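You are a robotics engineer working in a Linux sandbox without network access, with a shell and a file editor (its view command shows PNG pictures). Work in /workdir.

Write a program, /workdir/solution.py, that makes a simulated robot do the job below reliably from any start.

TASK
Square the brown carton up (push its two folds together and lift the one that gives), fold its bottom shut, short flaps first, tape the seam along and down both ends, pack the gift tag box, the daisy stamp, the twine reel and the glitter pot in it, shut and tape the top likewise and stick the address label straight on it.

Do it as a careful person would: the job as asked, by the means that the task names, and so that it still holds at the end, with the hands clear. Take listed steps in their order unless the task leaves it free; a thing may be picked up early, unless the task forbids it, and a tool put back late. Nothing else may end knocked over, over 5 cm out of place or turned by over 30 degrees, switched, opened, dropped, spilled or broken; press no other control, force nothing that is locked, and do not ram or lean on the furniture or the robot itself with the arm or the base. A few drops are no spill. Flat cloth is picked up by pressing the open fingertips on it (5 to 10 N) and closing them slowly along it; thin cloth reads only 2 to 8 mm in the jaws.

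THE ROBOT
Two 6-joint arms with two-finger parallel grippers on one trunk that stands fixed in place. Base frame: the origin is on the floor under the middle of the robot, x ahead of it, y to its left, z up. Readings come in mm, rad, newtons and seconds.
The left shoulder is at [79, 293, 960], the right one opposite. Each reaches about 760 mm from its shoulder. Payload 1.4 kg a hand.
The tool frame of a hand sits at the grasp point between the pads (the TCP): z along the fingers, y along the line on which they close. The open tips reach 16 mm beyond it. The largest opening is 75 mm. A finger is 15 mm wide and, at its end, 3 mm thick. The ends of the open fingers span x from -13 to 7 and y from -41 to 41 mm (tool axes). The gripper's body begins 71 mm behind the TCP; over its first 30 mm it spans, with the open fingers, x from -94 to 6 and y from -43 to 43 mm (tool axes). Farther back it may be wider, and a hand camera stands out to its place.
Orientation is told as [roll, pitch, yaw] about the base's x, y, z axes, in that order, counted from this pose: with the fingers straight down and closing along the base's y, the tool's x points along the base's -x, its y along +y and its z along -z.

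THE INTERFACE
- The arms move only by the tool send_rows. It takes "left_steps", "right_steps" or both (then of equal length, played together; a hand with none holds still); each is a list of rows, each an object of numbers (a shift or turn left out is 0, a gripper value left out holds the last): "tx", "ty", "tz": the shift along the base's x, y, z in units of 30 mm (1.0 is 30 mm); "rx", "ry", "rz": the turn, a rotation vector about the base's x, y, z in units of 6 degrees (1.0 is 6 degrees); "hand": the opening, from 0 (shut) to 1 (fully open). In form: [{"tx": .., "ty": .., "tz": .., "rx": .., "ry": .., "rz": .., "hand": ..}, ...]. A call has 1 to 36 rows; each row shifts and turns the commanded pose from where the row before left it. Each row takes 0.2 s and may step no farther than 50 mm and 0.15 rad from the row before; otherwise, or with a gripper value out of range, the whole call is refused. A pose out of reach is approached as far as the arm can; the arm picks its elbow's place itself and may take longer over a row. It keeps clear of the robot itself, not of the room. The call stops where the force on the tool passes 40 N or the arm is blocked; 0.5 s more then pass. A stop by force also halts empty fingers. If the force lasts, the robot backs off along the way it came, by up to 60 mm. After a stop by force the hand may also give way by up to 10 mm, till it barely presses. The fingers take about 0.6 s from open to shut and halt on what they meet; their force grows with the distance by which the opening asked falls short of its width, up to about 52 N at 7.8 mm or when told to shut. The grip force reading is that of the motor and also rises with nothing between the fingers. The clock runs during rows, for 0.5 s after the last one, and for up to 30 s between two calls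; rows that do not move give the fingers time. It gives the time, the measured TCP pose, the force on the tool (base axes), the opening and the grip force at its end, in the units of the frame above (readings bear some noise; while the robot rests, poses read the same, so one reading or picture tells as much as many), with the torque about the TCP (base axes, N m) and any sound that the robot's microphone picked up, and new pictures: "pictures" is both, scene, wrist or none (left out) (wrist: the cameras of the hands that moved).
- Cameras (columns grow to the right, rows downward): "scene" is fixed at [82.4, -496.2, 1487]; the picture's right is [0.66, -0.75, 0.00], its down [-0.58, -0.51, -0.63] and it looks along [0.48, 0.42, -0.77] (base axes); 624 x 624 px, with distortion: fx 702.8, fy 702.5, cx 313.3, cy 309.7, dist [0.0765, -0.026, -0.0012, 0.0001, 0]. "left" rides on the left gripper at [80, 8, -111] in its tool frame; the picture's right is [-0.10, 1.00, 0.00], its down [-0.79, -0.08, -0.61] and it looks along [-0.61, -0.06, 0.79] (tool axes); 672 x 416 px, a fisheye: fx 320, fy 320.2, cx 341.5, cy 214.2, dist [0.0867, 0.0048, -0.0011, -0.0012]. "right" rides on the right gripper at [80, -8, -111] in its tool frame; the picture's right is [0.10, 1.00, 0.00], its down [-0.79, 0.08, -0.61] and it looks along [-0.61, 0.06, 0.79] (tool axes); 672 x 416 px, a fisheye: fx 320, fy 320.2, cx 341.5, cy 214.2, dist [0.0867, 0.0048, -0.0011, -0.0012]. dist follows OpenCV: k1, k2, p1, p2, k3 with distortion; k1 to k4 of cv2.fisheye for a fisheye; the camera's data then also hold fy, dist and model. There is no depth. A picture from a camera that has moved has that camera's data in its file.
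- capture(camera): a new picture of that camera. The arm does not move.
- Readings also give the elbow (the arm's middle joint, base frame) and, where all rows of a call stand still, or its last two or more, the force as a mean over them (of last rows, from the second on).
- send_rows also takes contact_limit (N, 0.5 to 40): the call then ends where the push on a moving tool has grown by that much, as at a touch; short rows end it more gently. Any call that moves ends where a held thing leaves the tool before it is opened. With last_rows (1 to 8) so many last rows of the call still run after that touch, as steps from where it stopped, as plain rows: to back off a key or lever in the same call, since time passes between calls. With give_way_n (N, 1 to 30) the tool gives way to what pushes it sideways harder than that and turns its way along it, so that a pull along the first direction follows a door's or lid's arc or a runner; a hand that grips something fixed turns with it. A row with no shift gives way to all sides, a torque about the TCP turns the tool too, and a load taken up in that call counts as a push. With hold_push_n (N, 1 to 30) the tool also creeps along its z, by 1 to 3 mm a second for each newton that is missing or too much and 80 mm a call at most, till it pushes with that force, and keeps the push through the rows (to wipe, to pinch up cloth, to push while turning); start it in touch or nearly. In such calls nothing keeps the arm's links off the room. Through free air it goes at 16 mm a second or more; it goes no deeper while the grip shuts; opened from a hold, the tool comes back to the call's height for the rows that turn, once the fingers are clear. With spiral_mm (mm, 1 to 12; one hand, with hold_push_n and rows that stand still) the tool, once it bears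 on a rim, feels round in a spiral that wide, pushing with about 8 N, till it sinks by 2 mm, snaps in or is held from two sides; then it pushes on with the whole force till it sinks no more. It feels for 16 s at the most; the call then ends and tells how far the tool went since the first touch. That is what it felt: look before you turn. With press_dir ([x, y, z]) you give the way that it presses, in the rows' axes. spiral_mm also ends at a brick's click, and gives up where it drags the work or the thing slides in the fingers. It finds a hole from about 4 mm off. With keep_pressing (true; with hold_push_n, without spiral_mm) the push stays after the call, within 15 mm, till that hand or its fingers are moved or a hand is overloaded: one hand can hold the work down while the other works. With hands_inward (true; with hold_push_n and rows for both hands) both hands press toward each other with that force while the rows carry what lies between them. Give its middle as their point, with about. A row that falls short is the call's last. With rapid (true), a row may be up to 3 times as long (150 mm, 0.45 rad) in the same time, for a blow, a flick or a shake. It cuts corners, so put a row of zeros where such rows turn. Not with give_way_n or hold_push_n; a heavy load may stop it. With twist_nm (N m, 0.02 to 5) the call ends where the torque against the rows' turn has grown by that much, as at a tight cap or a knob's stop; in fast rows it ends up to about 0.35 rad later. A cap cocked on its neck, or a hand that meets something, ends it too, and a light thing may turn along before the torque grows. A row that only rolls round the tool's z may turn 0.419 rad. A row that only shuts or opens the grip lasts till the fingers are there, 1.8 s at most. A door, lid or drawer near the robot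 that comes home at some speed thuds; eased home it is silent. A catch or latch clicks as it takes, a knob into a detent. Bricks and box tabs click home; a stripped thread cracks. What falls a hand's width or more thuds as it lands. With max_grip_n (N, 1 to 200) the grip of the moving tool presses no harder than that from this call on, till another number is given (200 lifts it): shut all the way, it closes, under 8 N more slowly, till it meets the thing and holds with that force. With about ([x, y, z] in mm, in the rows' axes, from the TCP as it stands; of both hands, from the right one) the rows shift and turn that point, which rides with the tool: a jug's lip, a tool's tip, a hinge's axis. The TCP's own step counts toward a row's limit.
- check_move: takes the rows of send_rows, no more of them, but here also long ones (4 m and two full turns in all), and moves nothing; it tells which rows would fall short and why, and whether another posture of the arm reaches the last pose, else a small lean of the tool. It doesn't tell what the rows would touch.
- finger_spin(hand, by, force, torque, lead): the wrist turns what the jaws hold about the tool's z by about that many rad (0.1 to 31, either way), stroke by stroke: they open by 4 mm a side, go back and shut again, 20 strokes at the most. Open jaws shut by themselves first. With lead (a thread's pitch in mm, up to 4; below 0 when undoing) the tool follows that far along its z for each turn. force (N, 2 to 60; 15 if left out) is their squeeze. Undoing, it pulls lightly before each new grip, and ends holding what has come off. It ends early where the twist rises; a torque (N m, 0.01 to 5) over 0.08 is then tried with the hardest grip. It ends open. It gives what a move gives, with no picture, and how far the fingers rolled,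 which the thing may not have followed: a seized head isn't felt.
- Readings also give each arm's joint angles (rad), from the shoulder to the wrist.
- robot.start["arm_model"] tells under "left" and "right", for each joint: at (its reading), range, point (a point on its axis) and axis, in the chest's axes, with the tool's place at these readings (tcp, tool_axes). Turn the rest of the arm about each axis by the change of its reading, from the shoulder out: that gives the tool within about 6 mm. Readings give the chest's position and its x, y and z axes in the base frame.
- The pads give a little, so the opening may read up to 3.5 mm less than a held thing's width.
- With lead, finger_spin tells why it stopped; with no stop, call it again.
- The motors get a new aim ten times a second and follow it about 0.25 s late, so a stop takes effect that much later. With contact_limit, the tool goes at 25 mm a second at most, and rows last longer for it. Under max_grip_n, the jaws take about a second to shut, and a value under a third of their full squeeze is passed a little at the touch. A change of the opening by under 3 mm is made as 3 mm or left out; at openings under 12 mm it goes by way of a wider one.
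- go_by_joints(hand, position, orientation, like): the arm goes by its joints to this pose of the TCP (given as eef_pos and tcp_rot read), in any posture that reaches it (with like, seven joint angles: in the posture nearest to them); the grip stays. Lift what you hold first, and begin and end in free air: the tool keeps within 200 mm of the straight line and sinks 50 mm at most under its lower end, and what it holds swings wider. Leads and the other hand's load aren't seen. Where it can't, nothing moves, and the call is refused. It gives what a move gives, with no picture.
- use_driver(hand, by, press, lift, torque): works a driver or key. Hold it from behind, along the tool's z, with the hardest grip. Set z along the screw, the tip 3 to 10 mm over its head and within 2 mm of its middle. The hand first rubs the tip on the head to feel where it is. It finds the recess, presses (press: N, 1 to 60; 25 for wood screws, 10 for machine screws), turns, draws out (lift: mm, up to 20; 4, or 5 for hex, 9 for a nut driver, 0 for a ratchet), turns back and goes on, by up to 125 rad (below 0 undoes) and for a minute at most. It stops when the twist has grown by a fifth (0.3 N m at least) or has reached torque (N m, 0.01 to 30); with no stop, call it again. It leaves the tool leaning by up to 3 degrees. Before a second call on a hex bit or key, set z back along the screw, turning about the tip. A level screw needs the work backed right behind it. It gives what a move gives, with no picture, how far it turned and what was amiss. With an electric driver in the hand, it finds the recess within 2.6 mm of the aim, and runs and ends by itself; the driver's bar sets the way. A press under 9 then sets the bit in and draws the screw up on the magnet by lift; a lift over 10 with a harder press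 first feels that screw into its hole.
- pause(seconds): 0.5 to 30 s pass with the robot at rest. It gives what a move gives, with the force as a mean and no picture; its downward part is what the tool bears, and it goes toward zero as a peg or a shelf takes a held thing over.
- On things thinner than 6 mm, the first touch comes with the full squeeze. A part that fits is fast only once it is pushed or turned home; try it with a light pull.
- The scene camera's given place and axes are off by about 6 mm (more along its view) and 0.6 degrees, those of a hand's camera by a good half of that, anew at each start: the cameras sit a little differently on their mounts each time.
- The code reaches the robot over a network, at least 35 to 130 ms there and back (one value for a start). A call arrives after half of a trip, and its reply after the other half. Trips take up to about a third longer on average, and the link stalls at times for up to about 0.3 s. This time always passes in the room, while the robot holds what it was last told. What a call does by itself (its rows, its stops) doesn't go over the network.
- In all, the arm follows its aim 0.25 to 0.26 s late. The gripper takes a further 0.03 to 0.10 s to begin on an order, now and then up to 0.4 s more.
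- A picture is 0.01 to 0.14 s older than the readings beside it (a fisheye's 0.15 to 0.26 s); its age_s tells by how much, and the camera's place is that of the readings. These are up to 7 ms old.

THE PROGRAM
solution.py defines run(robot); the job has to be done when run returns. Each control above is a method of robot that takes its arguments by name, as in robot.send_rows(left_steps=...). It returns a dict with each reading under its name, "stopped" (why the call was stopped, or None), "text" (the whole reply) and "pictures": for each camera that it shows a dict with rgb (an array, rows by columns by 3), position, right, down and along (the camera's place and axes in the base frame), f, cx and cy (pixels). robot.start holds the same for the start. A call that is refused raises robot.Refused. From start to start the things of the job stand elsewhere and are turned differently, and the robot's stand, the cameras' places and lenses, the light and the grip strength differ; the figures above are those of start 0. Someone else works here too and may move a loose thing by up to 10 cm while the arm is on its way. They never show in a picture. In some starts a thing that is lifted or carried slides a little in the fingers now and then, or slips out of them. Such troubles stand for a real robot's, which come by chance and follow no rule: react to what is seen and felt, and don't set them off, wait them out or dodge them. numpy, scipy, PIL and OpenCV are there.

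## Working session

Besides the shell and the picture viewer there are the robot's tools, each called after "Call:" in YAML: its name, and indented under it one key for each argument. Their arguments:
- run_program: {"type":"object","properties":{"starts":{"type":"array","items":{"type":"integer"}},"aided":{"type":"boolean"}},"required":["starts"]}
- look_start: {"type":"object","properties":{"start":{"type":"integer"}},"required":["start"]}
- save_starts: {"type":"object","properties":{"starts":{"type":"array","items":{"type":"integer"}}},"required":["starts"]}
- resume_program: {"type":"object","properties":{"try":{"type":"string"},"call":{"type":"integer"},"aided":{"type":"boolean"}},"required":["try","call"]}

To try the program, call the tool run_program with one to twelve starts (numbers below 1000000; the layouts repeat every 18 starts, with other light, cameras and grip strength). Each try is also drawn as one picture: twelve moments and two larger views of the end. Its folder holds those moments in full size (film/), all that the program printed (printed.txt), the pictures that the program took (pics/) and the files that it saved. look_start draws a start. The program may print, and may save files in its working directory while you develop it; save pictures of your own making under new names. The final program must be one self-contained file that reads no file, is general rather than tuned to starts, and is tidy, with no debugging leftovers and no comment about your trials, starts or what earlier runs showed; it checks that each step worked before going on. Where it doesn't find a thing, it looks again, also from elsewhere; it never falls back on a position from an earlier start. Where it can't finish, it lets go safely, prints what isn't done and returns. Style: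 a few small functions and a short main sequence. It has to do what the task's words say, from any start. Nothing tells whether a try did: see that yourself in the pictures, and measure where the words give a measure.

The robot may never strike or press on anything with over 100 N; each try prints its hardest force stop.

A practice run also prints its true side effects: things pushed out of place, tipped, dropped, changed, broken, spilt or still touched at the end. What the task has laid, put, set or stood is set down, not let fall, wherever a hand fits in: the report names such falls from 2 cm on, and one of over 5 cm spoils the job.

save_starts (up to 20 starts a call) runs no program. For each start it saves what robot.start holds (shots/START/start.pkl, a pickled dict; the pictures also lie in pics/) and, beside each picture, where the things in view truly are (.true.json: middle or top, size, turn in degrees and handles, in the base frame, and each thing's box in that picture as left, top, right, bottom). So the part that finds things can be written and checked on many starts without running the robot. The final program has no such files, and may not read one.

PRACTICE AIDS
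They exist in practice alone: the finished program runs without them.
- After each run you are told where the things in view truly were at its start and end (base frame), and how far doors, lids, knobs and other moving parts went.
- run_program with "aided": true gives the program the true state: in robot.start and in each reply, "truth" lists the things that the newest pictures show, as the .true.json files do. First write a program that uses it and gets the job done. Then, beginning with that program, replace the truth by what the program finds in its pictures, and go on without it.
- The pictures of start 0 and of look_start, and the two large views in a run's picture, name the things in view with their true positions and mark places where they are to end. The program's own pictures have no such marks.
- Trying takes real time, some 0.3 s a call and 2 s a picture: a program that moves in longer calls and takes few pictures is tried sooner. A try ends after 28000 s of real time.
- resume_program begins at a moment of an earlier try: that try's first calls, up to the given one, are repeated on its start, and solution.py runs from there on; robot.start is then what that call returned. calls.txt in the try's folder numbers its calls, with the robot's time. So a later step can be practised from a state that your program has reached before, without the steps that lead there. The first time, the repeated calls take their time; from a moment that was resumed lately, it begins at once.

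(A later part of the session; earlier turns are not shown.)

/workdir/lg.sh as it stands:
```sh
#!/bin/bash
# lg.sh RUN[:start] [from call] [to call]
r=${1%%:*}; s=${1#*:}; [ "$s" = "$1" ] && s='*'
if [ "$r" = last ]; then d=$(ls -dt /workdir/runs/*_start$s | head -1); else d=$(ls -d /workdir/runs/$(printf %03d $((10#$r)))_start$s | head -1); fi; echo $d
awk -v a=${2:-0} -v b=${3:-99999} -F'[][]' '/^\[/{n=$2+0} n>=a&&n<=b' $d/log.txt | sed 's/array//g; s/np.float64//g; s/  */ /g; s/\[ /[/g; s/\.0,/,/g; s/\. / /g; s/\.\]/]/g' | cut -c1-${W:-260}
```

Call:
resume_program:
  try: "089_start16"
  call: 65
  aided: true

```text
start 16: the program ran to its end; ended at 221 s after 83 calls; force stops 0; side effects: none; picture: runs/092_start16/film.png
truly, at the start (base frame, mm): brown carton middle [425.0, -140.0, 742.0], turned -90.0 degrees; gift tag box middle [422.0, 160.0, 758.0], turned -90.0 degrees; brown carton inside top [380.0, -140.0, 818.0], turned -90.0 degrees; daisy stamp middle [338.0, 83.0, 756.0], turned -90.0 degrees; twine reel middle [338.0, 167.0, 761.0], turned -90.0 degrees; glitter pot middle [422.0, 75.0, 761.0], turned -90.0 degrees; address label middle [579.0, 105.0, 815.0], turned -90.0 degrees; brown carton left bottom flap middle [340.0, -110.0, 748.0], turned to 0.0 degrees (shut 90.0, open 0.0); brown carton front bottom flap middle [336.0, -140.0, 742.0], turned to 0.0 degrees (shut 90.0, open 0.0); picking tray middle [380.0, 125.0, 746.0], turned -90.0 degrees; brown carton left wall middle [425.0, -110.0, 748.0], turned to 2.0 degrees (shut 90.0, open 0.0); brown carton back bottom flap middle [336.0, -290.0, 751.0], turned to 0.0 degrees (shut 90.0, open 0.0); brown carton left top flap middle [510.0, -110.0, 748.0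], turned to 0.0 degrees (shut 90.0, open 0.0); brown carton back wall middle [425.0, -290.0, 751.0], turned to 178.0 degrees (shut 90.0, open 0.0); brown carton front top flap middle [514.0, -140.0, 742.0], turned to 0.0 degrees (shut 90.0, open 0.0); brown carton right bottom flap middle [340.0, -320.0, 744.0], turned to -0.0 degrees (shut 90.0, open 0.0)
truly, at the end (base frame, mm): brown carton middle [401.0, -219.0, 742.0], turned -68.0 degrees; gift tag box middle [422.0, 160.0, 758.0], turned -90.0 degrees; brown carton inside top [360.0, -236.0, 818.0], turned -68.0 degrees; daisy stamp middle [338.0, 83.0, 756.0], turned -90.0 degrees; twine reel middle [338.0, 167.0, 761.0], turned -90.0 degrees; glitter pot middle [422.0, 75.0, 761.0], turned -90.0 degrees; address label middle [579.0, 105.0, 815.0], turned -90.0 degrees; brown carton back bottom flap middle [374.0, -392.0, 751.0], turned to 0.4 degrees (shut 90.0, open 0.0); brown carton right bottom flap middle [389.0, -418.0, 744.0], turned to 0.0 degrees (shut 90.0, open 0.0); picking tray middle [380.0, 125.0, 746.0], turned -90.0 degrees; blue tape gun middle [455.0, -525.0, 769.0], turned 0.0 degrees; brown carton front bottom flap middle [319.0, -252.0, 742.0], turned to 0.1 degrees (shut 90.0, open 0.0); brown carton left bottom flap middle [311.0, -223.0, 748.0], turned to 0.0 degrees (shut 90.0, open 0.0); brown carton back wall middle [457.0, -359.0, 751.0], turned to 178.0 degrees (shut 90.0, open 0.0)
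truly, parts that move: brown carton left bottom flap turns from 90 (shut) to 0 (open) degrees: 0 at the start, 0 to 0 on the way, 0 at the end; brown carton front bottom flap turns from 90 (shut) to 0 (open) degrees: 0 at the start, 0 to 0.1 on the way, 0.1 at the end; brown carton left wall turns from 90 (shut) to 0 (open) degrees: 2 at the start, 2 to 3.4 on the way, 2 at the end; brown carton back bottom flap turns from 90 (shut) to 0 (open) degrees: 0 at the start, 0 to 0.4 on the way, 0.4 at the end; brown carton left top flap turns from 90 (shut) to 0 (open) degrees: 0 at the start, 0 to 0 on the way, 0 at the end; brown carton back wall turns from 90 (shut) to 0 (open) degrees: 178 at the start, 176.6 to 178 on the way, 178 at the end; brown carton front top flap turns from 90 (shut) to 0 (open) degrees: 0 at the start, 0 to 0.1 on the way, 0.1 at the end; brown carton right bottom flap turns from 90 (shut) to 0 (open) degrees: -0 at the start, -0 to -0 on the way, 0 at the end
```

```bash
cd /workdir; ./lg.sh last | grep -v "fit\|located"
```

```text
/workdir/runs/092_start16
[67] plan right 100.6 5.6 trial
[67] VARIANT -0.2 8 R [41.4 19.6 -88.9] lw 2.0
[71] 0 0 lw 2.0 [425, -140, 742.0] [740, 743.0] L [0.1 112.1 5.9] 1 R [0 -265.4 8.4] -1
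[73] 5 5 lw 2.0 [425, -131, 742.0] [740, 744.0] L [-1.1 110.3 3.2] 12 R [-2.1 -250.6 6.4] -6
[74] 8 8 lw 2.0 [425, -131, 742.0] [740, 743.0] L [-1 110.7 3.3] 13 R [-2.6 -249.9 12.1] -8
[75] 11 11 lw 2.0 [426, -131, 742.0] [740, 743.0] L [-0.7 110.5 3.2] 17 R [-1.7 -249.5 13.5] -13
[76] 14 14 lw 2.0 [426, -131, 742.0] [740, 743.0] L [-0.8 110.2 3.1] 18 R [-1.2 -250.4 13.8] -14
[77] 17 17 lw 2.0 [425, -131, 742.0] [740, 744.0] L [-0.9 111.1 2.5] 21 R [-1.2 -250 14 ] -16
[78] 20 20 lw 3.2 [425, -131, 742.0] [740, 744.0] L [-1 111.1 2.5] 24 R [-0.7 -250 14.9] -21
[79] 23 20 lw 3.2 [425, -131, 742.0] [740, 744.0] L [-1.1 111.6 2 ] 25 R [-1.5 -249.8 14.4] -20
[85] plan right 100.7 5.7 trial
[85] VARIANT -0.2 6 R [41.4 19.6 -88.9] lw 2.0
[92] 0 0 lw 2.0 [425, -131, 742.0] [740, 743.0] L [1.9 110.9 7.2] -2 R [0.7 -264.5 6.2] -1
[94] 5 5 lw 2.0 [425, -124, 742.0] [740, 744.0] L [-0.5 108.2 3.5] 11 R [-2.5 -251.5 6.6] -4
[95] 8 8 lw 2.0 [426, -124, 742.0] [740, 744.0] L [-0.1 108.5 3.5] 13 R [-2.9 -251.8 11 ] -8
[96] 11 11 lw 2.0 [426, -124, 742.0] [740, 744.0] L [0 109 3] 12 R [-2.5 -251.9 12.3] -10
[97] 14 14 lw 2.0 [426, -124, 742.0] [740, 744.0] L [-0.8 109.1 2.6] 19 R [-2.1 -251.6 14.3] -12
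[98] 17 17 lw 2.0 [426, -124, 742.0] [740, 744.0] L [0.2 109.4 3.4] 20 R [-2.1 -251.5 14.2] -17
[99] 20 20 lw 3.3 [426, -124, 742.0] [740, 744.0] L [0 109.5 3 ] 22 R [-3.1 -251.5 14.3] -22
[100] 23 21 lw 3.4 [425, -124, 742.0] [740, 744.0] L [0.1 109 3.1] 25 R [-1.5 -252.1 15.1] -20
[106] plan right 100.8 5.8 trial
[106] VARIANT -0.2 4 R [41.4 19.6 -88.9] lw 2.0
[112] 0 0 lw 2.0 [425, -124, 742.0] [740, 743.0] L [0 111.6 4.1] -2 R [-0.4 -264.9 4 ] 2
[114] 5 5 lw 2.0 [426, -116, 742.0] [740, 744.0] L [-1.1 109.6 3.3] 12 R [-2.4 -250.3 4.3] -7
[115] 8 8 lw 2.0 [425, -116, 743.0] [740, 746.0] L [-0.6 109.8 3.5] 12 R [-3.5 -249.7 8.9] -8
[116] 11 11 lw 2.0 [425, -116, 743.0] [740, 747.0] L [-0.5 109.7 3.5] 14 R [-3.1 -250.8 9.5] -11
[117] 14 14 lw 2.0 [425, -116, 744.0] [740, 747.0] L [-0.9 109.6 3.2] 18 R [-2.3 -250.5 10.7] -13
[118] 17 17 lw 2.0 [425, -116, 744.0] [740, 747.0] L [-0.9 110.2 2.6] 18 R [-2.7 -250.3 10.4] -17
[119] 20 20 lw 2.0 [425, -116, 744.0] [740, 747.0] L [-0.6 111 2.2] 21 R [-1.3 -251.5 11.8] -20
[120] 23 21 lw 2.0 [425, -116, 744.0] [740, 748.0] L [-0.7 111.1 1.8] 26 R [-2.2 -251 11.9] -20
[126] plan right 97.9 4.9 trial
[126] VARIANT -0.35 8 R [54.1 33 -77.3] lw 2.0
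[133] 0 0 lw 2.0 [425, -117, 742.0] [740, 743.0] L [0.1 111.4 4.4] -0 R [1 -265.2 9 ] -3
[135] 5 5 lw 2.0 [426, -108, 742.0] [740, 744.0] L [-1 109.7 3.2] 11 R [-2.8 -250.8 9.5] -5
[136] 8 8 lw 2.0 [426, -108, 742.0] [740, 744.0] L [-0.7 109.9 3.3] 10 R [-3.5 -250.9 14.5] -8
[137] 11 11 lw 2.0 [426, -108, 742.0] [740, 744.0] L [-0.9 109.9 3 ] 15 R [-3 -250.6 15.6] -11
[138] 14 14 lw 2.0 [422, -156, 742.0] [740, 743.0] L [-16.9 61.4 11.4] 1 R [-31.6 -194.2 30.6] -0
[139] 17 17 lw 2.0 [422, -156, 742.0] [740, 743.0] L [-17.5 47.6 20.3] 0 R [-37.5 -181.4 34.9] -0
[140] 20 20 lw 2.0 [422, -156, 742.0] [740, 743.0] L [-19.5 33.6 29 ] 1 R [-44.8 -168.7 39.9] -1
[141] 23 23 lw 2.0 [422, -156, 742.0] [740, 743.0] L [-24.4 24.2 35.7] 1 R [-53.2 -156.9 45.5] -0
[142] 26 23 lw 2.0 [422, -156, 742.0] [740, 743.0] L [-25.8 10 46 ] -2 R [-53.2 -156.9 45.5] 1
[148] plan right -28.5 -28.2 trial
[148] TROUBLE the right hand cannot get at its work
```

```bash
cd /workdir; ls; wc -l src/*.py; cat build.sh lg.sh; cat src/a_geom.py src/b_arm.py
```

```text
__pycache__
build.sh
dev
go.sh
lg.sh
pics
runs
shots
solution.py
src
start0
truthtab.py
v
   150 src/a_geom.py
   163 src/b_arm.py
   186 src/b_room.py
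   211 src/c_rig.py
   162 src/d_mat.py
    63 src/e_cal.py
   123 src/e_find.py
    49 src/f_a_model.py
   150 src/f_b_see.py
   263 src/f_c_fold.py
   161 src/g_gun.py
    94 src/h_pack.py
    63 src/i_label.py
   257 src/y_job.py
     9 src/z_run.py
  2104 total
#!/bin/bash
# usage: build.sh experiment [checkpoint file]
cd /workdir; cat src/[a-y]*.py dev/harness.py $1 > solution.py
if [ -n "$2" ]; then echo "CK = '$(base64 -w0 $2)'" >> solution.py; grep "CHECKPOINT $(basename $2 .pkl | cut -c4-) " $(dirname $2)/log.txt; else echo "CK = ''" >> solution.py; fi
python3 -m py_compile solution.py
#!/bin/bash
# lg.sh RUN[:start] [from call] [to call]
r=${1%%:*}; s=${1#*:}; [ "$s" = "$1" ] && s='*'
if [ "$r" = last ]; then d=$(ls -dt /workdir/runs/*_start$s | head -1); else d=$(ls -d /workdir/runs/$(printf %03d $((10#$r)))_start$s | head -1); fi; echo $d
awk -v a=${2:-0} -v b=${3:-99999} -F'[][]' '/^\[/{n=$2+0} n>=a&&n<=b' $d/log.txt | sed 's/array//g; s/np.float64//g; s/  */ /g; s/\[ /[/g; s/\.0,/,/g; s/\. / /g; s/\.\]/]/g' | cut -c1-${W:-260}
import copy
import itertools

import cv2
import numpy as np
from scipy import ndimage, stats
from scipy.optimize import least_squares
from scipy.spatial import cKDTree
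from scipy.spatial.transform import Rotation

TABLE = 740.0
X, Y, Z = np.eye(3)
DOWN = np.diag([-1.0, 1.0, -1.0])


class Trouble(Exception):
    """A step could not be done."""


# ---------------------------------------------------------------- geometry

def vec(*values):
    return np.array(values, float)


def unit(v):
    return v / np.linalg.norm(v, axis=-1, keepdims=True)


def turn(axis, degrees):
    """The rotation about an axis by one angle, or by each of many."""
    K, a = np.cross(np.eye(3), axis), np.radians(degrees)[..., None, None]
    return np.eye(3) + np.sin(a) * K + (1 - np.cos(a)) * (K @ K)


def rotvec(R):
    return Rotation.from_matrix(R).as_rotvec()


def pose(p=(0, 0, 0), R=np.eye(3)):
    T = np.zeros(np.broadcast_shapes(np.shape(p)[:-1], R.shape[:-2]) + (4, 4))
    T[..., :3, :3], T[..., :3, 3], T[..., 3, 3] = R, p, 1
    return T


def inv(T):
    return np.linalg.inv(T)


def apply(T, points):
    return np.asarray(points, float) @ T[:3, :3].T + T[:3, 3]


def nudge(six):
    """The small motion given by a shift (mm) and a rotation vector (rad)."""
    return pose(six[:3], Rotation.from_rotvec(six[3:6]).as_matrix())


def flat_pose(x, y, degrees, z=TABLE):
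    return pose((x, y, z), turn(Z, degrees))


def heading(T):
    return np.degrees(np.arctan2(T[1, 0], T[0, 0]))


def wrap(degrees, period=360):
    return (degrees + period / 2) % period - period / 2


def between(A, B, share):
    R = Rotation.from_rotvec(share * rotvec(B[:3, :3] @ A[:3, :3].T)).as_matrix() @ A[:3, :3]
    return pose(A[:3, 3] + share * (B[:3, 3] - A[:3, 3]), R)


def slide(start, goal, shares):
    return np.array([between(start, goal, share) for share in shares])


def gap(A, B):
    """Distance (mm) and angle (degrees) from one pose to another."""
    return vec(np.linalg.norm(B[:3, 3] - A[:3, 3]), np.degrees(np.linalg.norm(rotvec(B[:3, :3] @ A[:3, :3].T))))


def within(A, B, mm, degrees):
    return all(gap(A, B) < (mm, degrees))


class View:
    """A picture with the lens and the place of its camera."""

    def __init__(self, picture, T=None, gains=1):
        self.rgb = picture["rgb"]
        self.tint(gains)
        self.focal = vec(picture["f"], picture["fy"])
        self.centre = vec(picture["cx"], picture["cy"])
        self.dist = np.array(picture["dist"], float)
        self.fisheye = picture["model"] == "fisheye"
        axes = np.column_stack([picture[k] for k in ("right", "down", "along")])
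        self.told = pose(picture["position"], Rotation.from_matrix(axes).as_matrix())
        self.T = self.told if T is None else T
        self.clear = np.ones(self.rgb.shape[:2], np.float32)

    def tint(self, gains):
        self.rgb = np.clip(self.rgb * np.float32(gains), 0, 255).astype(np.uint8)

    def cover(self, centres, radii):
        """Marks the parts of the picture that these balls hide."""
        for pixel, size in zip(self.project(centres), radii * self.focal[0] / np.linalg.norm(centres - self.T[:3, 3], axis=1)):
            cv2.circle(self.clear, tuple(map(int, pixel)), int(size), 0, -1)

    def project(self, points, T=None):
        """Pixels of points; those behind the camera land far outside the picture."""
        p = apply(inv(self.T if T is None else T), points)
        x, y, z = p[..., 0], p[..., 1], p[..., 2]
        k = self.dist
        if self.fisheye:
            r = np.hypot(x, y) + 1e-9
            a = np.arctan2(r, z)
            s = a * (1 + k[0] * a**2 + k[1] * a**4 + k[2] * a**6 + k[3] * a**8) / r
            u, v, seen = x * s, y * s, a < 1.35
        else:
            x, y = x / np.maximum(z, 1), y / np.maximum(z, 1)
            r2 = x * x + y * y
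            s = 1 + k[0] * r2 + k[1] * r2**2 + k[4] * r2**3
            u = x * s + 2 * k[2] * x * y + k[3] * (r2 + 2 * x * x)
            v = y * s + k[2] * (r2 + 2 * y * y) + 2 * k[3] * x * y
            seen = r2 < 1.2
        return np.where(seen[..., None], np.stack([u, v], -1) * self.focal + self.centre, -9999.0)

    def rays(self, pixels):
        K = vec(self.focal[0], 0, self.centre[0], 0, self.focal[1], self.centre[1], 0, 0, 1).reshape(3, 3)
        undistort = cv2.fisheye.undistortPoints if self.fisheye else cv2.undistortPoints
        xy = undistort(np.asarray(pixels, float).reshape(-1, 1, 2), K, self.dist).reshape(-1, 2)
        return unit(np.column_stack([xy, np.ones(len(xy))])) @ self.T[:3, :3].T

    def at_height(self, pixels, z):
        d = self.rays(pixels)
        return self.T[:3, 3] + d * ((z - self.T[2, 3]) / d[:, 2:])

    def sample(self, image, points, T=None):
        px = self.project(points, T).astype(np.float32)
        px = px.reshape(px.shape[0], -1, 2)
        out = cv2.remap(image, px[..., 0], px[..., 1], cv2.INTER_LINEAR)
        return out.reshape(np.shape(points)[:-1] + image.shape[2:])

    def rectify(self, image, plane, xs, ys):
        """The image as it falls on the x-y plane of a frame: rows follow ys, columns xs."""
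        gx, gy = np.meshgrid(xs, ys)
        return self.sample(image, apply(plane, np.stack([gx, gy, 0 * gx], -1)))


# ---------------------------------------------------------------- arms

LINKS = vec([0, 0, 0], [20, 0, 0], [0, 0, 264], [245, 0, 60], [74, 0, 0], [0, 0, 0])
AXES = vec(Z, Y, Y, Y, Z, X)
FLANGE = pose((166.3, 0, -44), vec([0, 0, 1], [0, 1, 0], [-1, 0, 0]))
LOW = vec(-2.5, -1.536, -1.536, -1.536, -1.536, -2.06)
HIGH = vec(2.5, 2.06, 1.483, 1.536, 1.536, 2.06)
MASSES = vec(0, 1.3, 0.9, 0.46, 0.35, 0.8)
CENTRES = vec([0, 0, 0], [0, 0, 132], [125, 0, 55], [60, 0, 0], [10, 0, 0], [80, 0, 0])
SAG = np.radians([0.07, 0.07, 0.06, 0.3, 0.45, 0.45])
STIFFNESS = vec(80, 80, 80, 10, 10, 10)
FRICTION = np.radians([0.22, 0.55, 0.4, 0.4, 0.35, 0.35])
TIP = vec(-3, 0, 16)
# Spread of an arm's unknowns: joint offsets, camera mount, stand, sag.
SPREAD = np.r_[np.radians([0.4, 0.4, 0.4, 2.5, 2.5, 2.5]), [2.5] * 3, [0.005] * 3, 15, 15, 3, 0.001, 0.001, 0.006, SAG * 0.3]


class Arm:
    """One arm: its kinematics, the errors of its readings and the pose that it was last told."""

    def __init__(self, side):
        self.side = side
        self.sign = 1 if side == "right" else -1
        self.base = vec(60, -300 * self.sign, 960)
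        self.aim = None
        self.opening = 1.0
        self.errors, self.gains = np.zeros(len(SPREAD)), 1
        self.goal, self.push, self.slack = None, np.zeros(3), np.zeros(6)
        self.unload()

    def unload(self):
        """Forgets what the hand holds: its name, the grip on it, where it was taken, the balls that cover it and its weight."""
        self.load = self.grip = self.taken_at = None
        self.held, self.weight, self.weight_at, self.point = np.zeros((0, 4)), 0.0, TIP, TIP

    def read(self, reply):
        def get(name):
            return np.array(reply[f"{self.side}_{name}"], float)

        self.reading = pose(get("eef_pos"), Rotation.from_euler("xyz", get("tcp_rot")).as_matrix() @ DOWN)
        self.force, self.width = get("wrist_force"), float(get("gripper_width"))
        q = get("joint angles")
        self.q = vec(self.sign * q[0], q[1], q[3] - np.pi / 2, q[4], self.sign * (np.pi / 2 - q[5]), self.sign * q[6])
        if self.aim is None:
            self.aim = self.goal = self.reading
            self.wanted = self.q

    def frames(self, q):
        """The poses of the six links and of the tool."""
        out = [pose(self.base)]
        for k in range(6):
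            out.append(out[-1] @ pose(LINKS[k], turn(AXES[k], np.degrees(q[..., k]))))
        return out[1:] + [out[-1] @ FLANGE]

    def joints(self, T):
        """Joint angles for tool poses, and their least distance from a limit (negative: out of reach)."""
        W = T @ inv(FLANGE)
        x, y, z = np.moveaxis(W[..., :3, 3] - self.base, -1, 0)
        yaw = np.arctan2(y, x)
        R = turn(Z, -np.degrees(yaw)) @ W[..., :3, :3]
        swing = np.arcsin(np.clip(R[..., 1, 0], -1, 1))
        pitch = (np.arctan2(-R[..., 2, 0], R[..., 0, 0]) + np.pi / 2) % (2 * np.pi) - np.pi / 2
        roll = np.arctan2(-R[..., 1, 2], R[..., 1, 1])
        r, h = np.hypot(x, y) - 20 - 74 * np.cos(pitch), z + 74 * np.sin(pitch)
        upper, fore, span = 264.0, np.hypot(245, 60), np.hypot(r, h)
        bend = np.arccos(np.clip((span**2 - upper**2 - fore**2) / (2 * upper * fore), -1, 1))
        shoulder = np.arctan2(r, h) - np.arctan2(fore * np.sin(bend), upper + fore * np.cos(bend))
        elbow = bend - np.arctan2(245, 60)
        q = np.stack([yaw, shoulder, elbow, pitch - shoulder - elbow, swing, roll], -1)
        low, high = LOW + np.maximum(self.errors[:6], 0), HIGH + np.minimum(self.errors[:6], 0)
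        return q, np.minimum(np.minimum(q - low, high - q).min(-1), (upper + fore - 2 - span) / 100)

    def weight_torques(self, q):
        frames = np.array(self.frames(q)[:6])
        centres = np.einsum("nij,nj->ni", frames[:, :3, :3], CENTRES) + frames[:, :3, 3]
        outer = np.triu(np.ones((6, 6))) * MASSES
        moments = outer @ centres - outer.sum(1)[:, None] * frames[:, :3, 3]
        return np.einsum("ni,nij,nj->n", np.cross(moments, -0.00981 * Z), frames[:, :3, :3], AXES)

    def true(self, told=None, errors=None):
        """Where the tool really is when it reads the pose told."""
        e = self.errors if errors is None else errors
        q = self.joints(self.reading if told is None else told)[0]
        T = self.frames(q + e[:6] + (SAG + e[18:]) * self.weight_torques(q))[-1]
        return pose(self.base) @ nudge(e[12:18]) @ pose(-self.base) @ T

    def told(self, T):
        """The reading at which the tool really has the pose T."""
        told = T
        for _ in range(3):
            told = told @ inv(self.true(told)) @ T
        return told

    def torques(self, q):
        """The joint torques (N m) that the push and the thing held ask for."""
        return (self.levers(q, self.point) @ self.push + self.levers(q, self.weight_at) @ Z * self.weight) / 1000

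    def command(self, T, push):
        """The pose to tell, so that the soft joints bring the tool to T and it pushes there with this force."""
        q = self.joints(self.told(T))[0]
        self.slack = np.clip(self.slack + 4 * (q - self.wanted), -FRICTION, FRICTION)
        self.goal, self.push, self.wanted = T, push, q
        if push.any():
            self.push = push * min(self.strength(q, unit(push)) / np.linalg.norm(push), 1)
        return self.frames(q + self.slack + self.torques(q) * (1 / STIFFNESS + SAG))[-1]

    def levers(self, q, point):
        """How a point of the tool moves (mm) as each joint turns."""
        frames = np.stack(self.frames(q), -3)
        axes = np.einsum("...nij,nj->...ni", frames[..., :6, :3, :3], AXES)
        return np.cross(axes, (frames[..., 6:, :3, :3] @ point + frames[..., 6:, :3, 3]) - frames[..., :6, :3, 3])

    def strength(self, q, way):
        """The hardest push (N) for which the hand does not trail its command so far that the arm counts as blocked."""
        turns = self.levers(q, self.point) @ way * (1 / STIFFNESS + SAG) / 1000
        give = np.linalg.norm(np.einsum("...n,...ni->...i", turns, self.levers(q, np.zeros(3))), axis=-1)
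        return 68 / np.maximum(give - 2.5, 2.3)

    def accept(self):
        """Takes the place at which the hand has come to rest in free air as the one that was asked for."""
        self.goal, self.push = self.now(), np.zeros(3)
        self.wanted = self.joints(self.told(self.goal))[0]
        self.aim = self.command(self.goal, self.push)

    def now(self):
        """Where the tool really is, with the give of the links under its load."""
        return self.true(self.frames(self.q - SAG * self.torques(self.q))[-1])

    def lag(self):
        """How far the working point is short of its goal, and the further push that would take it there."""
        levers = self.levers(self.q, self.point)
        short = apply(self.goal, self.point) - apply(self.now(), self.point)
        return short, np.linalg.solve(levers.T * (1 / STIFFNESS + SAG) @ levers / 1000 + np.eye(3), short)

    def camera(self, view, reading, errors=None):
        e = self.errors if errors is None else errors
        return self.true(reading, e) @ inv(reading) @ view.told @ nudge(e[6:12])

    def margin(self, T):
        return self.joints(T)[1]

    def bearing(self, p):
        return np.degrees(np.arctan2(p[1] - self.base[1], p[0] - self.base[0]))


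def facing(along, camera_side):
    """The tool's axes with the fingers along one direction and the camera on the given side."""
    z = unit(vec(*along))
    x = unit(camera_side - z * (z @ camera_side))
    return np.column_stack([x, np.cross(z, x), z])


def tip_at(point, R):
    return pose(point - R @ TIP, R)


def touch(points, normals, R):
    """Poses in which the end of the shut fingers lies on surfaces, and how steeply the fingers' sides rise from them."""
    x, y, z = np.moveaxis(np.einsum("...ij,...i->...j", R, normals), -1, 0)
    corner = np.stack([10 * np.tanh(5 * x), 3 * np.tanh(5 * y), 0 * z], -1)
    return tip_at(points + np.einsum("...ij,...j->...i", R, corner), R), -z - 0.75 * np.maximum(x, 0) - 0.2 * np.abs(y)
```

```bash
cd /workdir; cat src/b_room.py src/c_rig.py
```

```text
# ---------------------------------------------------------------- keeping clear

# Balls (x, y, z, radius) that cover the arm: one open finger, the hand, the wrist and the two long links.
FINGER = vec([-7, 2, 13, 3], [3, 2, 13, 3], [-13, 3, 3, 4], [2, 3, 3, 5], [-21, 5, -9, 6], [1, 5, -9, 6], [-10, 6, -16, 7],
             [-33, 7, -25, 8], [-1, 7, -25, 8], [-18, 8, -32, 9], [-48, 10, -42, 11], [-3, 10, -42, 11], [-26, 12, -52, 13],
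             [-80, 13, -62, 14], [-56, 14, -62, 15], [-6, 14, -62, 15])
HAND = vec(*[[x, y, -78, 18] for x in (-79, -44, -9) for y in (-30, 0, 30)], [-84, 0, -102, 16], [-44, 0, -108, 31], [-44, 0, -138, 31],
           [0, 0, -124, 9], [20, 0, -124, 9], [40, 0, -124, 9], [60, 0, -124, 9], [87, 0, -123, 22])
WRIST = vec([0, 0, 0, 42], [45, 0, 10, 42], [55, 0, 65, 45])
FOREARM = vec([0, 0, 0, 50], [60, 0, 55, 40], [120, 0, 60, 38], [180, 0, 60, 38])
UPPER_ARM = vec([0, 0, 70, 45], [0, 0, 135, 45], [0, 0, 200, 45])

# Boxes (two corners each) that cover the things, each in its own frame. The table and the room have the mat's frame.
TABLE_EDGE = -245
SHAPES = {"table": [((TABLE_EDGE, -900, -200), (500, 640, 0))],
          "room": [((-1500, 630, -700), (700, 900, 1500)), ((70, 400, 0), (330, 630, 130)), ((130, -700, 0), (400, -430, 100))],
          "trunk": [((-300, -400, 0), (150, 400, 900)), ((-900, -900, 1380), (1200, 900, 1900))],
          "leaflet": [((0, -230, 0), (150, 230, 360))], "tray": [((-92, -92, 0), (92, 92, 14))],
          "feeder": [((-34, -62, -75), (88, 62, 1))], "label": [((-57, -38, -2), (0, 38, 3))],
          "gun": [((-153, -27, -29), (-20, -5, 16)), ((-15, -33, -29), (89, 64, 29)), ((80, -60, -29), (154, 30, 27))],
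          "gift tag box": [((-35, -22.5, 0), (35, 22.5, 28))], "daisy stamp": [((-25, -18, 0), (25, 18, 25))],
          "twine reel": [((-20, -20, 0), (20, 20, 34))], "glitter pot": [((-18, -18, 0), (18, 18, 34))]}


def balls(arm, q, opening=None):
    """Centres and radii of the balls that cover an arm and what it holds."""
    parts = {6: np.vstack([FINGER, FINGER * (1, -1, 1, 1), HAND, arm.held]), 3: WRIST, 2: FOREARM, 1: UPPER_ARM}
    frames = arm.frames(q)
    centres = [part[:, :3] @ np.swapaxes(frames[k][..., :3, :3], -1, -2) + frames[k][..., None, :3, 3] for k, part in parts.items()]
    apart = 37.5 * np.asarray(arm.opening if opening is None else opening)[..., None, None] * frames[6][..., None, :3, 1]
    centres[0][..., :32, :] += apart * np.repeat((1, -1), 16)[:, None]
    return np.concatenate(centres, -2), np.concatenate([part[:, 3] for part in parts.values()])


def block(T, low, high):
    """A box between two corners in a frame."""
    low, high = vec(*low), vec(*high)
    return inv(T @ pose((low + high) / 2)).astype(np.float32), np.abs(high - low).astype(np.float32) / 2


def blocks_of(name, T):
    return [block(T, low, high) for low, high in SHAPES[name]]


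def distances(points, blocks):
    """Signed distance of each point from the nearest block."""
    points, least = points.astype(np.float32), np.float32(1e3)
    for T, half in blocks:
        beyond = np.abs(points @ np.swapaxes(T[..., :3, :3], -1, -2) + T[..., None, :3, 3]) - half
        outside = np.maximum(beyond, 0)
        deepest = np.maximum(np.maximum(beyond[..., 0], beyond[..., 1]), beyond[..., 2])
        least = np.minimum(least, np.sqrt(np.einsum("...i,...i", outside, outside)) + np.minimum(deepest, 0))
    return least


def arm_blocks(arm, T=None, opening=None):
    """Blocks that cover an arm, for the other one to avoid."""
    frames = arm.frames(arm.joints(arm.goal if T is None else T)[0])
    wide = 37.5 * (arm.opening if opening is None else opening)
    return [block(frames[6], (-25, -wide - 8, -12), (8, wide + 8, 16)), block(frames[6], (-55, -wide - 20, -45), (8, wide + 20, -12)),
            block(frames[6], (-94, -wide - 30, -112), (8, wide + 30, -45)), block(frames[6], (-75, -30, -166), (-13, 30, -112)),
            block(frames[6], (-13, -20, -142), (105, 20, -104)), block(frames[3], (-38, -38, -38), (98, 38, 105)),
            block(frames[2], (-40, -38, 0), (245, 38, 98)), block(frames[1], (-45, -45, 0), (45, 45, 300))]


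def room_left(arm, q, blocks, opening=None, touching=False):
    """The least gap between an arm and the blocks. At work, the fingertips may touch and the rest needs ever more room."""
    centres, radii = balls(arm, q, opening)
    if touching:
        radii = radii + np.r_[np.tile(np.clip((4 - FINGER[:, 2]) * 0.1, -8, 6) - 12 * (FINGER[:, 2] > 0), 2), np.full(len(radii) - 32, 6)]
    return (distances(centres, blocks) - radii).min(-1)


def orientations(step=15):
    """Tool axes in all directions that point level or downward, each at all rolls."""
    leans = [turn(Z, spin) @ turn(Y, -lean) @ turn(Z, -spin) for lean in range(0, 106, step * 2 // 3)
             for spin in np.linspace(0, 360, int(360 / step * np.sin(np.radians(lean))) + 1, endpoint=False)]
    return (np.array(leans)[:, None] @ turn(Z, np.arange(0, 360, step)) @ DOWN).reshape(-1, 3, 3)


ORIENTATIONS = orientations()
DOWNWARD = ORIENTATIONS[ORIENTATIONS[:, 2, 2] < -0.3]
TURNS, NEIGHBOURS = cKDTree(DOWNWARD.reshape(-1, 9)).query(DOWNWARD.reshape(-1, 9), 19)
TURNS = 15 * TURNS**2


def rate(arm, paths, blocks, opening=None, touching=True):
    """Marks for paths (path, step, pose) by their distance from the joints' limits and from things: below 0 is no good."""
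    q, margin = arm.joints(paths)
    marks = (margin.min(1) - 0.04) * 60
    marks[np.abs(np.diff(q, axis=1)).max((1, 2), initial=0) > 1.5] = -99
    good = marks > (0 if (marks > 1).sum() > 20 else -2)
    marks[~good] -= 50
    if good.any():
        gaps = room_left(arm, q[good], blocks, opening, touching).min(1)
        worst = np.minimum(marks[good], gaps)
        marks[good] = np.where(worst < 0, worst, 1 / (1 / (np.abs(marks[good]) + 1e-3) + 1 / (np.abs(gaps) + 1e-3) + 0.05))
    return marks


def route(arm, goal, blocks, want=14):
    """Joint angles on a clear way from where the arm is to the goal: direct, or by one or two places in between."""
    start, end = arm.joints(arm.goal)[0], arm.joints(goal)[0]
    ends = room_left(arm, np.array([start, end]), blocks)
    shares, spread = np.linspace(0, 1, 17)[:, None], 0

    def clear(a, b):
        q = a[..., None, :] + shares * (b - a)[..., None, :]
        need = np.minimum(*[least - 2 + 40 * np.abs(q - at).max(-1) for least, at in zip(ends, (start, end))])
        return (room_left(arm, q, blocks) > np.minimum(need, want * (1 - spread))).all(-1)

    if clear(start, end):
        return [end]
    rng = np.random.default_rng(0)
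    for spread in (0.1, 0.2, 0.3, 0.45, 0.6):
        hands = arm.frames(start + rng.choice((0, 0, 0.2, 0.5, 0.8, 1, 1), (240, 1)) * (end - start))[-1]
        lifts = rng.normal(0, 100 * spread, (240, 3)) + rng.random((240, 1)) * (120 + 300 * spread) * Z
        turns = Rotation.from_rotvec(rng.normal(0, spread, (240, 3))).as_matrix()
        vias, margin = arm.joints(pose(lifts) @ hands @ pose(-60 * rng.random((240, 1)) * Z, turns))
        vias = vias[margin > 0.08]
        vias = vias[room_left(arm, vias, blocks) > want * (1 - spread)]
        firsts, lasts = vias[clear(start, vias)], vias[clear(vias, end)]
        ways = [(a, b) for a in firsts for b in lasts]
        ways.sort(key=lambda way: np.linalg.norm(np.diff([start, *way, end], axis=0) * (2, 2, 2, 1, 1, 0.5), axis=1).sum())
        for a, b in ways[:80]:
            if clear(a, b):
                return [a, b, end]
    raise Trouble(f"the {arm.side} arm found no clear way")


# A plan is (merit, mark, path): the mark tells how much room the path leaves, the merit also counts what it costs.

def best(arm, paths, blocks, opening, cost=0):
    """The plan for the best of many paths for a hand at work."""
    marks = rate(arm, paths, blocks, opening)
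    merits = np.where(marks > 0, 100 + marks - cost, marks - np.asarray(cost) / 10)
    k = np.argmax(merits)
    return merits[k], marks[k], paths[k]


def cheapest(costs, stiffness):
    """The total cost and the chain of neighbouring tool axes, one a step, that costs least."""
    totals, sources = costs[:, 0], []
    for cost in costs.T[1:]:
        ways = totals[NEIGHBOURS] + stiffness * TURNS
        sources.append(np.take_along_axis(NEIGHBOURS, ways.argmin(1)[:, None], 1)[:, 0])
        totals = ways.min(1) + cost
    chosen = [totals.argmin()]
    for source in reversed(sources):
        chosen.insert(0, source[chosen[0]])
    return totals.min(), chosen


def smoothest(arm, poses, blocks, opening, costs, stiffness=1):
    """The plan that takes at each step one of the poses (axes, step), keeping clear and turning little."""
    steps = np.arange(poses.shape[1])
    blocks = [[(T[k] if T.ndim > 2 else T, half) for T, half in blocks] for k in steps]
    marks = np.column_stack([rate(arm, poses[:, k:k + 1], blocks[k], opening) for k in steps])
    costs = costs + np.where(marks > 0, 10 / (np.abs(marks) + 0.5), 30 - 20 * marks)
    for _ in range(25):
        total, chosen = cheapest(costs, stiffness)
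        path, marked = poses[chosen, steps], marks[chosen, steps]
        turns = {k: rate(arm, slide(poses[chosen[k - 1], k], path[k], (0.3, 0.7))[None], blocks[k], opening)[0] for k in steps[1:] if chosen[k] != chosen[k - 1]}
        cuts = [k for k, mark in turns.items() if mark < 0.7 * marked[k - 1:k + 1].min()]
        if not cuts or marked.min() < -3:
            break
        for k in cuts:
            costs[chosen[k - 1:k + 1], (k - 1, k)] += 2
    return 100 - total - 10 * len(cuts), min([*marked, *turns.values()]), path


def near(wanted, degrees):
    """The tool axes within an angle of the wanted ones, and how far off each is."""
    offs = np.degrees(np.linalg.norm(rotvec(ORIENTATIONS @ wanted.T), axis=1))
    return np.concatenate([[wanted], ORIENTATIONS[offs < degrees]]), np.r_[0, offs[offs < degrees]]


def weakness(arm, T, push, way=-Z):
    """By how many newtons a hand in these poses falls short of pushing so hard."""
    return np.maximum(push - arm.strength(arm.joints(T)[0], way), 0)


def lifted(T):
    return pose(40 * Z) @ T @ pose(-20 * Z)


# ---------------------------------------------------------------- moving

def row(A, B, opening):
    step = [*(B[:3, 3] - A[:3, 3]) / 30, *np.degrees(rotvec(B[:3, :3] @ A[:3, :3].T)) / 6, opening]
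    return dict(zip(("tx", "ty", "tz", "rx", "ry", "rz", "hand"), map(float, step)))


def with_push(goal):
    return goal if isinstance(goal, tuple) else (goal, np.zeros(3))


class Rig:
    """The robot with both arms, and what it knows of the room."""

    def __init__(self, robot):
        self.robot = robot
        self.left, self.right = self.arms = Arm("left"), Arm("right")
        self.mat = self.scene_camera = self.carton = None
        self.places, self.packed, self.sounds = {}, {}, ""
        self.least, self.gains = -2.5, 1
        self.take(robot.start)

    def take(self, reply):
        self.reply = reply
        self.sounds += "".join(line for line in reply["text"].splitlines() if line.startswith("heard:"))
        for arm in self.arms:
            arm.read(reply)

    def expect(self, fact, otherwise):
        if not fact:
            raise Trouble(otherwise)

    def adopt(self, arm, merit, mark, path):
        """The path of a plan, if it leaves room enough."""
        note("plan", arm.side, round(merit, 1), round(mark, 1))
        if mark < self.least:
            raise Trouble(f"the {arm.side} hand cannot get at its work")
        return path

    def choose(self, arm, paths, things, opening, cost=0, but=()):
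        return self.adopt(arm, *best(arm, paths, self.fixtures(*things, but=but), opening, cost))

    def either(self, plans):
        """The arm that has the better plan, and its path."""
        arm = max(plans, key=lambda arm: plans[arm][0])
        return arm, self.adopt(arm, *plans[arm])

    def play(self, tracks, **options):
        """Sends poses, one a row, for one or both arms. Returns why it was stopped, if it was."""
        rows = {arm: [] for arm in tracks}
        for poses in zip(*tracks.values()):
            n = int(np.max([gap(arm.aim, T) / vec(48, 8.3) for arm, T in zip(tracks, poses)])) + 1
            for arm, T in zip(tracks, poses):
                rows[arm] += [row(between(arm.aim, T, k / n), between(arm.aim, T, (k + 1) / n), arm.opening) for k in range(n)]
                arm.aim = T
        for first in range(0, len(rows[arm]), 36):
            self.take(self.robot.send_rows(**{arm.side + "_steps": rows[arm][first:first + 36] for arm in tracks}, **options))
            if self.reply["stopped"]:
                note("STOPPED", self.reply["stopped"])
                for arm in self.arms:
                    arm.push = np.zeros(3)
                    arm.accept()
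                    arm.aim = arm.reading
                return self.reply["stopped"]
        return None

    def follow(self, paths, speed=30, **options):
        """Moves arms through true poses, each alone or with the force to push with, at speed mm a row."""
        tracks = {arm: [] for arm in paths}
        for goals in zip(*[map(with_push, path) for path in paths.values()]):
            far = np.max([(*gap(arm.goal, T), np.linalg.norm(push - arm.push)) for arm, (T, push) in zip(paths, goals)], axis=0)
            n = int(max(far[0] / speed, far[1] / min(speed / 3, 6.5), far[2] / 3)) + 1
            for arm, (T, push) in zip(paths, goals):
                start, before = arm.goal, arm.push
                tracks[arm] += [arm.command(between(start, T, k / n), before + (push - before) * k / n) for k in range(1, n + 1)]
        return self.play(tracks, **options)

    def go(self, paths, speed=30, **options):
        """Like follow, where a stop means that something went wrong."""
        stopped = self.follow(paths, speed, **options)
        self.expect(not stopped, f"a hand was stopped: {stopped}")

    def move(self, goals, speed=30, within=None):
        """Moves hands through free air, and goes on correcting till they are within so many mm."""
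        for _ in range(4):
            self.go({arm: [T] for arm, T in goals.items()}, speed)
            for arm in goals:
                arm.accept()
            if not within or all(gap(arm.goal, T)[0] < within for arm, T in goals.items()):
                break

    def work(self, paths, speed=10, within=5, most=7):
        """Follows paths of (pose, push) against a resistance, mending each push by up to so many newtons as the hand lags."""
        extras = {arm: np.zeros(3) for arm in paths}
        for goals in zip(*paths.values()):
            for attempt in range(3):
                stopped = self.follow({arm: [(T, push + extras[arm])] for arm, (T, push) in zip(paths, goals)}, speed)
                self.expect(attempt < 2 or not stopped, f"a hand was stopped at work: {stopped}")
                lags = {arm: arm.lag() for arm in paths}
                for arm, (_, more) in lags.items():
                    extras[arm] = (extras[arm] + 0.8 * more) / max(np.linalg.norm(extras[arm] + 0.8 * more) / most, 1) * (not stopped)
                if not stopped and all(np.linalg.norm(short) < within for short, _ in lags.values()):
                    break
            brief(self, *[x for arm in paths for x in (arm.side[0], lags[arm][0], arm.push)])

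    def other(self, arm):
        return self.arms[arm is self.left]

    def fixtures(self, *things, but=()):
        """The blocks of the room, with these further ones."""
        return [part for name, T in self.places.items() if name not in but for part in blocks_of(name, T)] + list(things)

    def around(self, arm, *things):
        """All that an arm has to keep clear of on its way: the room, the carton, the other arm and these blocks."""
        return self.fixtures(*arm_blocks(self.other(arm)), *(self.carton.blocks() if self.carton else ()), *things)

    def travel(self, arm, goal, things=(), speed=40, within=None):
        """Takes a hand to a pose by a clear way."""
        q, path = arm.joints(arm.goal)[0], []
        for via in route(arm, goal, self.around(arm, *things)):
            count = int(np.abs(via - q).max() / 0.04) + 1
            poses = arm.frames(q + (via - q) * np.linspace(0, 1, count + 1)[1:, None])[-1]
            for T, following in zip(poses, [*poses[1:], None]):
                far = following is None or gap(path[-1] if path else arm.goal, following) / vec(speed, 6.5)
                if np.max(far) >= 1:
                    path.append(T)
            q = via
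        self.go({arm: path}, speed)
        arm.accept()
        if within and gap(arm.goal, goal)[0] > within:
            self.move({arm: goal}, within=within)

    def grip(self, openings, rows=3, **options):
        for arm, opening in openings.items():
            arm.opening = opening
        self.play({arm: [arm.aim] * rows for arm in openings}, **options)

    def wait(self, seconds):
        self.take(self.robot.pause(seconds=seconds))

    def park(self, *arms):
        self.move({arm: pose((270, -arm.sign * 300, 1010), turn(Y, -15) @ DOWN) for arm in arms}, speed=45)

    def rest(self, *arms):
        """Takes hands out of the way: to the clear place that lies farthest to their own side."""
        for arm in arms:
            poses = np.array([pose(arm.base, turn(Z, -arm.sign * out)) @ pose((220, 0, 70), turn(Y, -20) @ DOWN) for out in range(60, -21, -10)])
            goal = poses[np.argmax(np.minimum(room_left(arm, arm.joints(poses)[0], self.around(arm)), 40))]
            if not within(arm.goal, goal, 30, 10):
                self.travel(arm, goal)

    def look(self, arm=None):
        """A picture of the scene camera or of a hand's camera, with the arms marked in it."""
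        if arm is None:
            view = View(self.robot.capture(camera="scene")["pictures"]["scene"], self.scene_camera, self.gains)
        else:
            self.wait(0.5)
            view = View(self.robot.capture(camera=arm.side)["pictures"][arm.side], gains=arm.gains)
            view.T = arm.camera(view, arm.reading)
        for each in self.arms:
            centres, radii = balls(each, each.joints(each.now())[0], each.width / 75)
            apart = np.linalg.norm(centres - view.T[:3, 3], axis=1) > 3 * radii + 45
            view.cover(centres[apart], radii[apart] + (1 if each is arm else 5))
        return view


class Rehearsal(Rig):
    """A copy of the rig that only imagines its moves, and keeps the worst mark of its plans."""

    def __init__(self, rig, least):
        vars(self).update(copy.deepcopy({**vars(rig), "robot": None, "reply": None}), least=least, worst=99)

    def adopt(self, arm, merit, mark, path):
        self.worst = min(self.worst, mark)
        return super().adopt(arm, merit, mark, path)

    def follow(self, paths, *_, **__):
        for arm, path in paths.items():
            arm.goal = with_push(path[-1])[0]

    def move(self, goals, *_, **__):
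        self.follow({arm: [T] for arm, T in goals.items()})

    def travel(self, arm, goal, things=(), **_):
        route(arm, goal, self.around(arm, *things))
        arm.goal = goal

    def skip(self, *_, **__):
        pass

    work = follow
    play = wait = expect = skip


def rehearsed(rig, options, step, enough=1.5):
    """The first of the options with which a step goes well in thought, or else the one with which it goes best."""
    least, chosen = rig.least + 1, None
    for option in options:
        trial = Rehearsal(rig, least)
        try:
            step(trial, option)
        except Trouble:
            continue
        least, chosen = trial.worst, option
        if least > enough:
            break
    rig.expect(chosen is not None, "there is no place where the hands can do the work")
    note("rehearsed", step.__name__, [k for k, option in enumerate(options) if option is chosen], round(least, 1))
    return chosen
```

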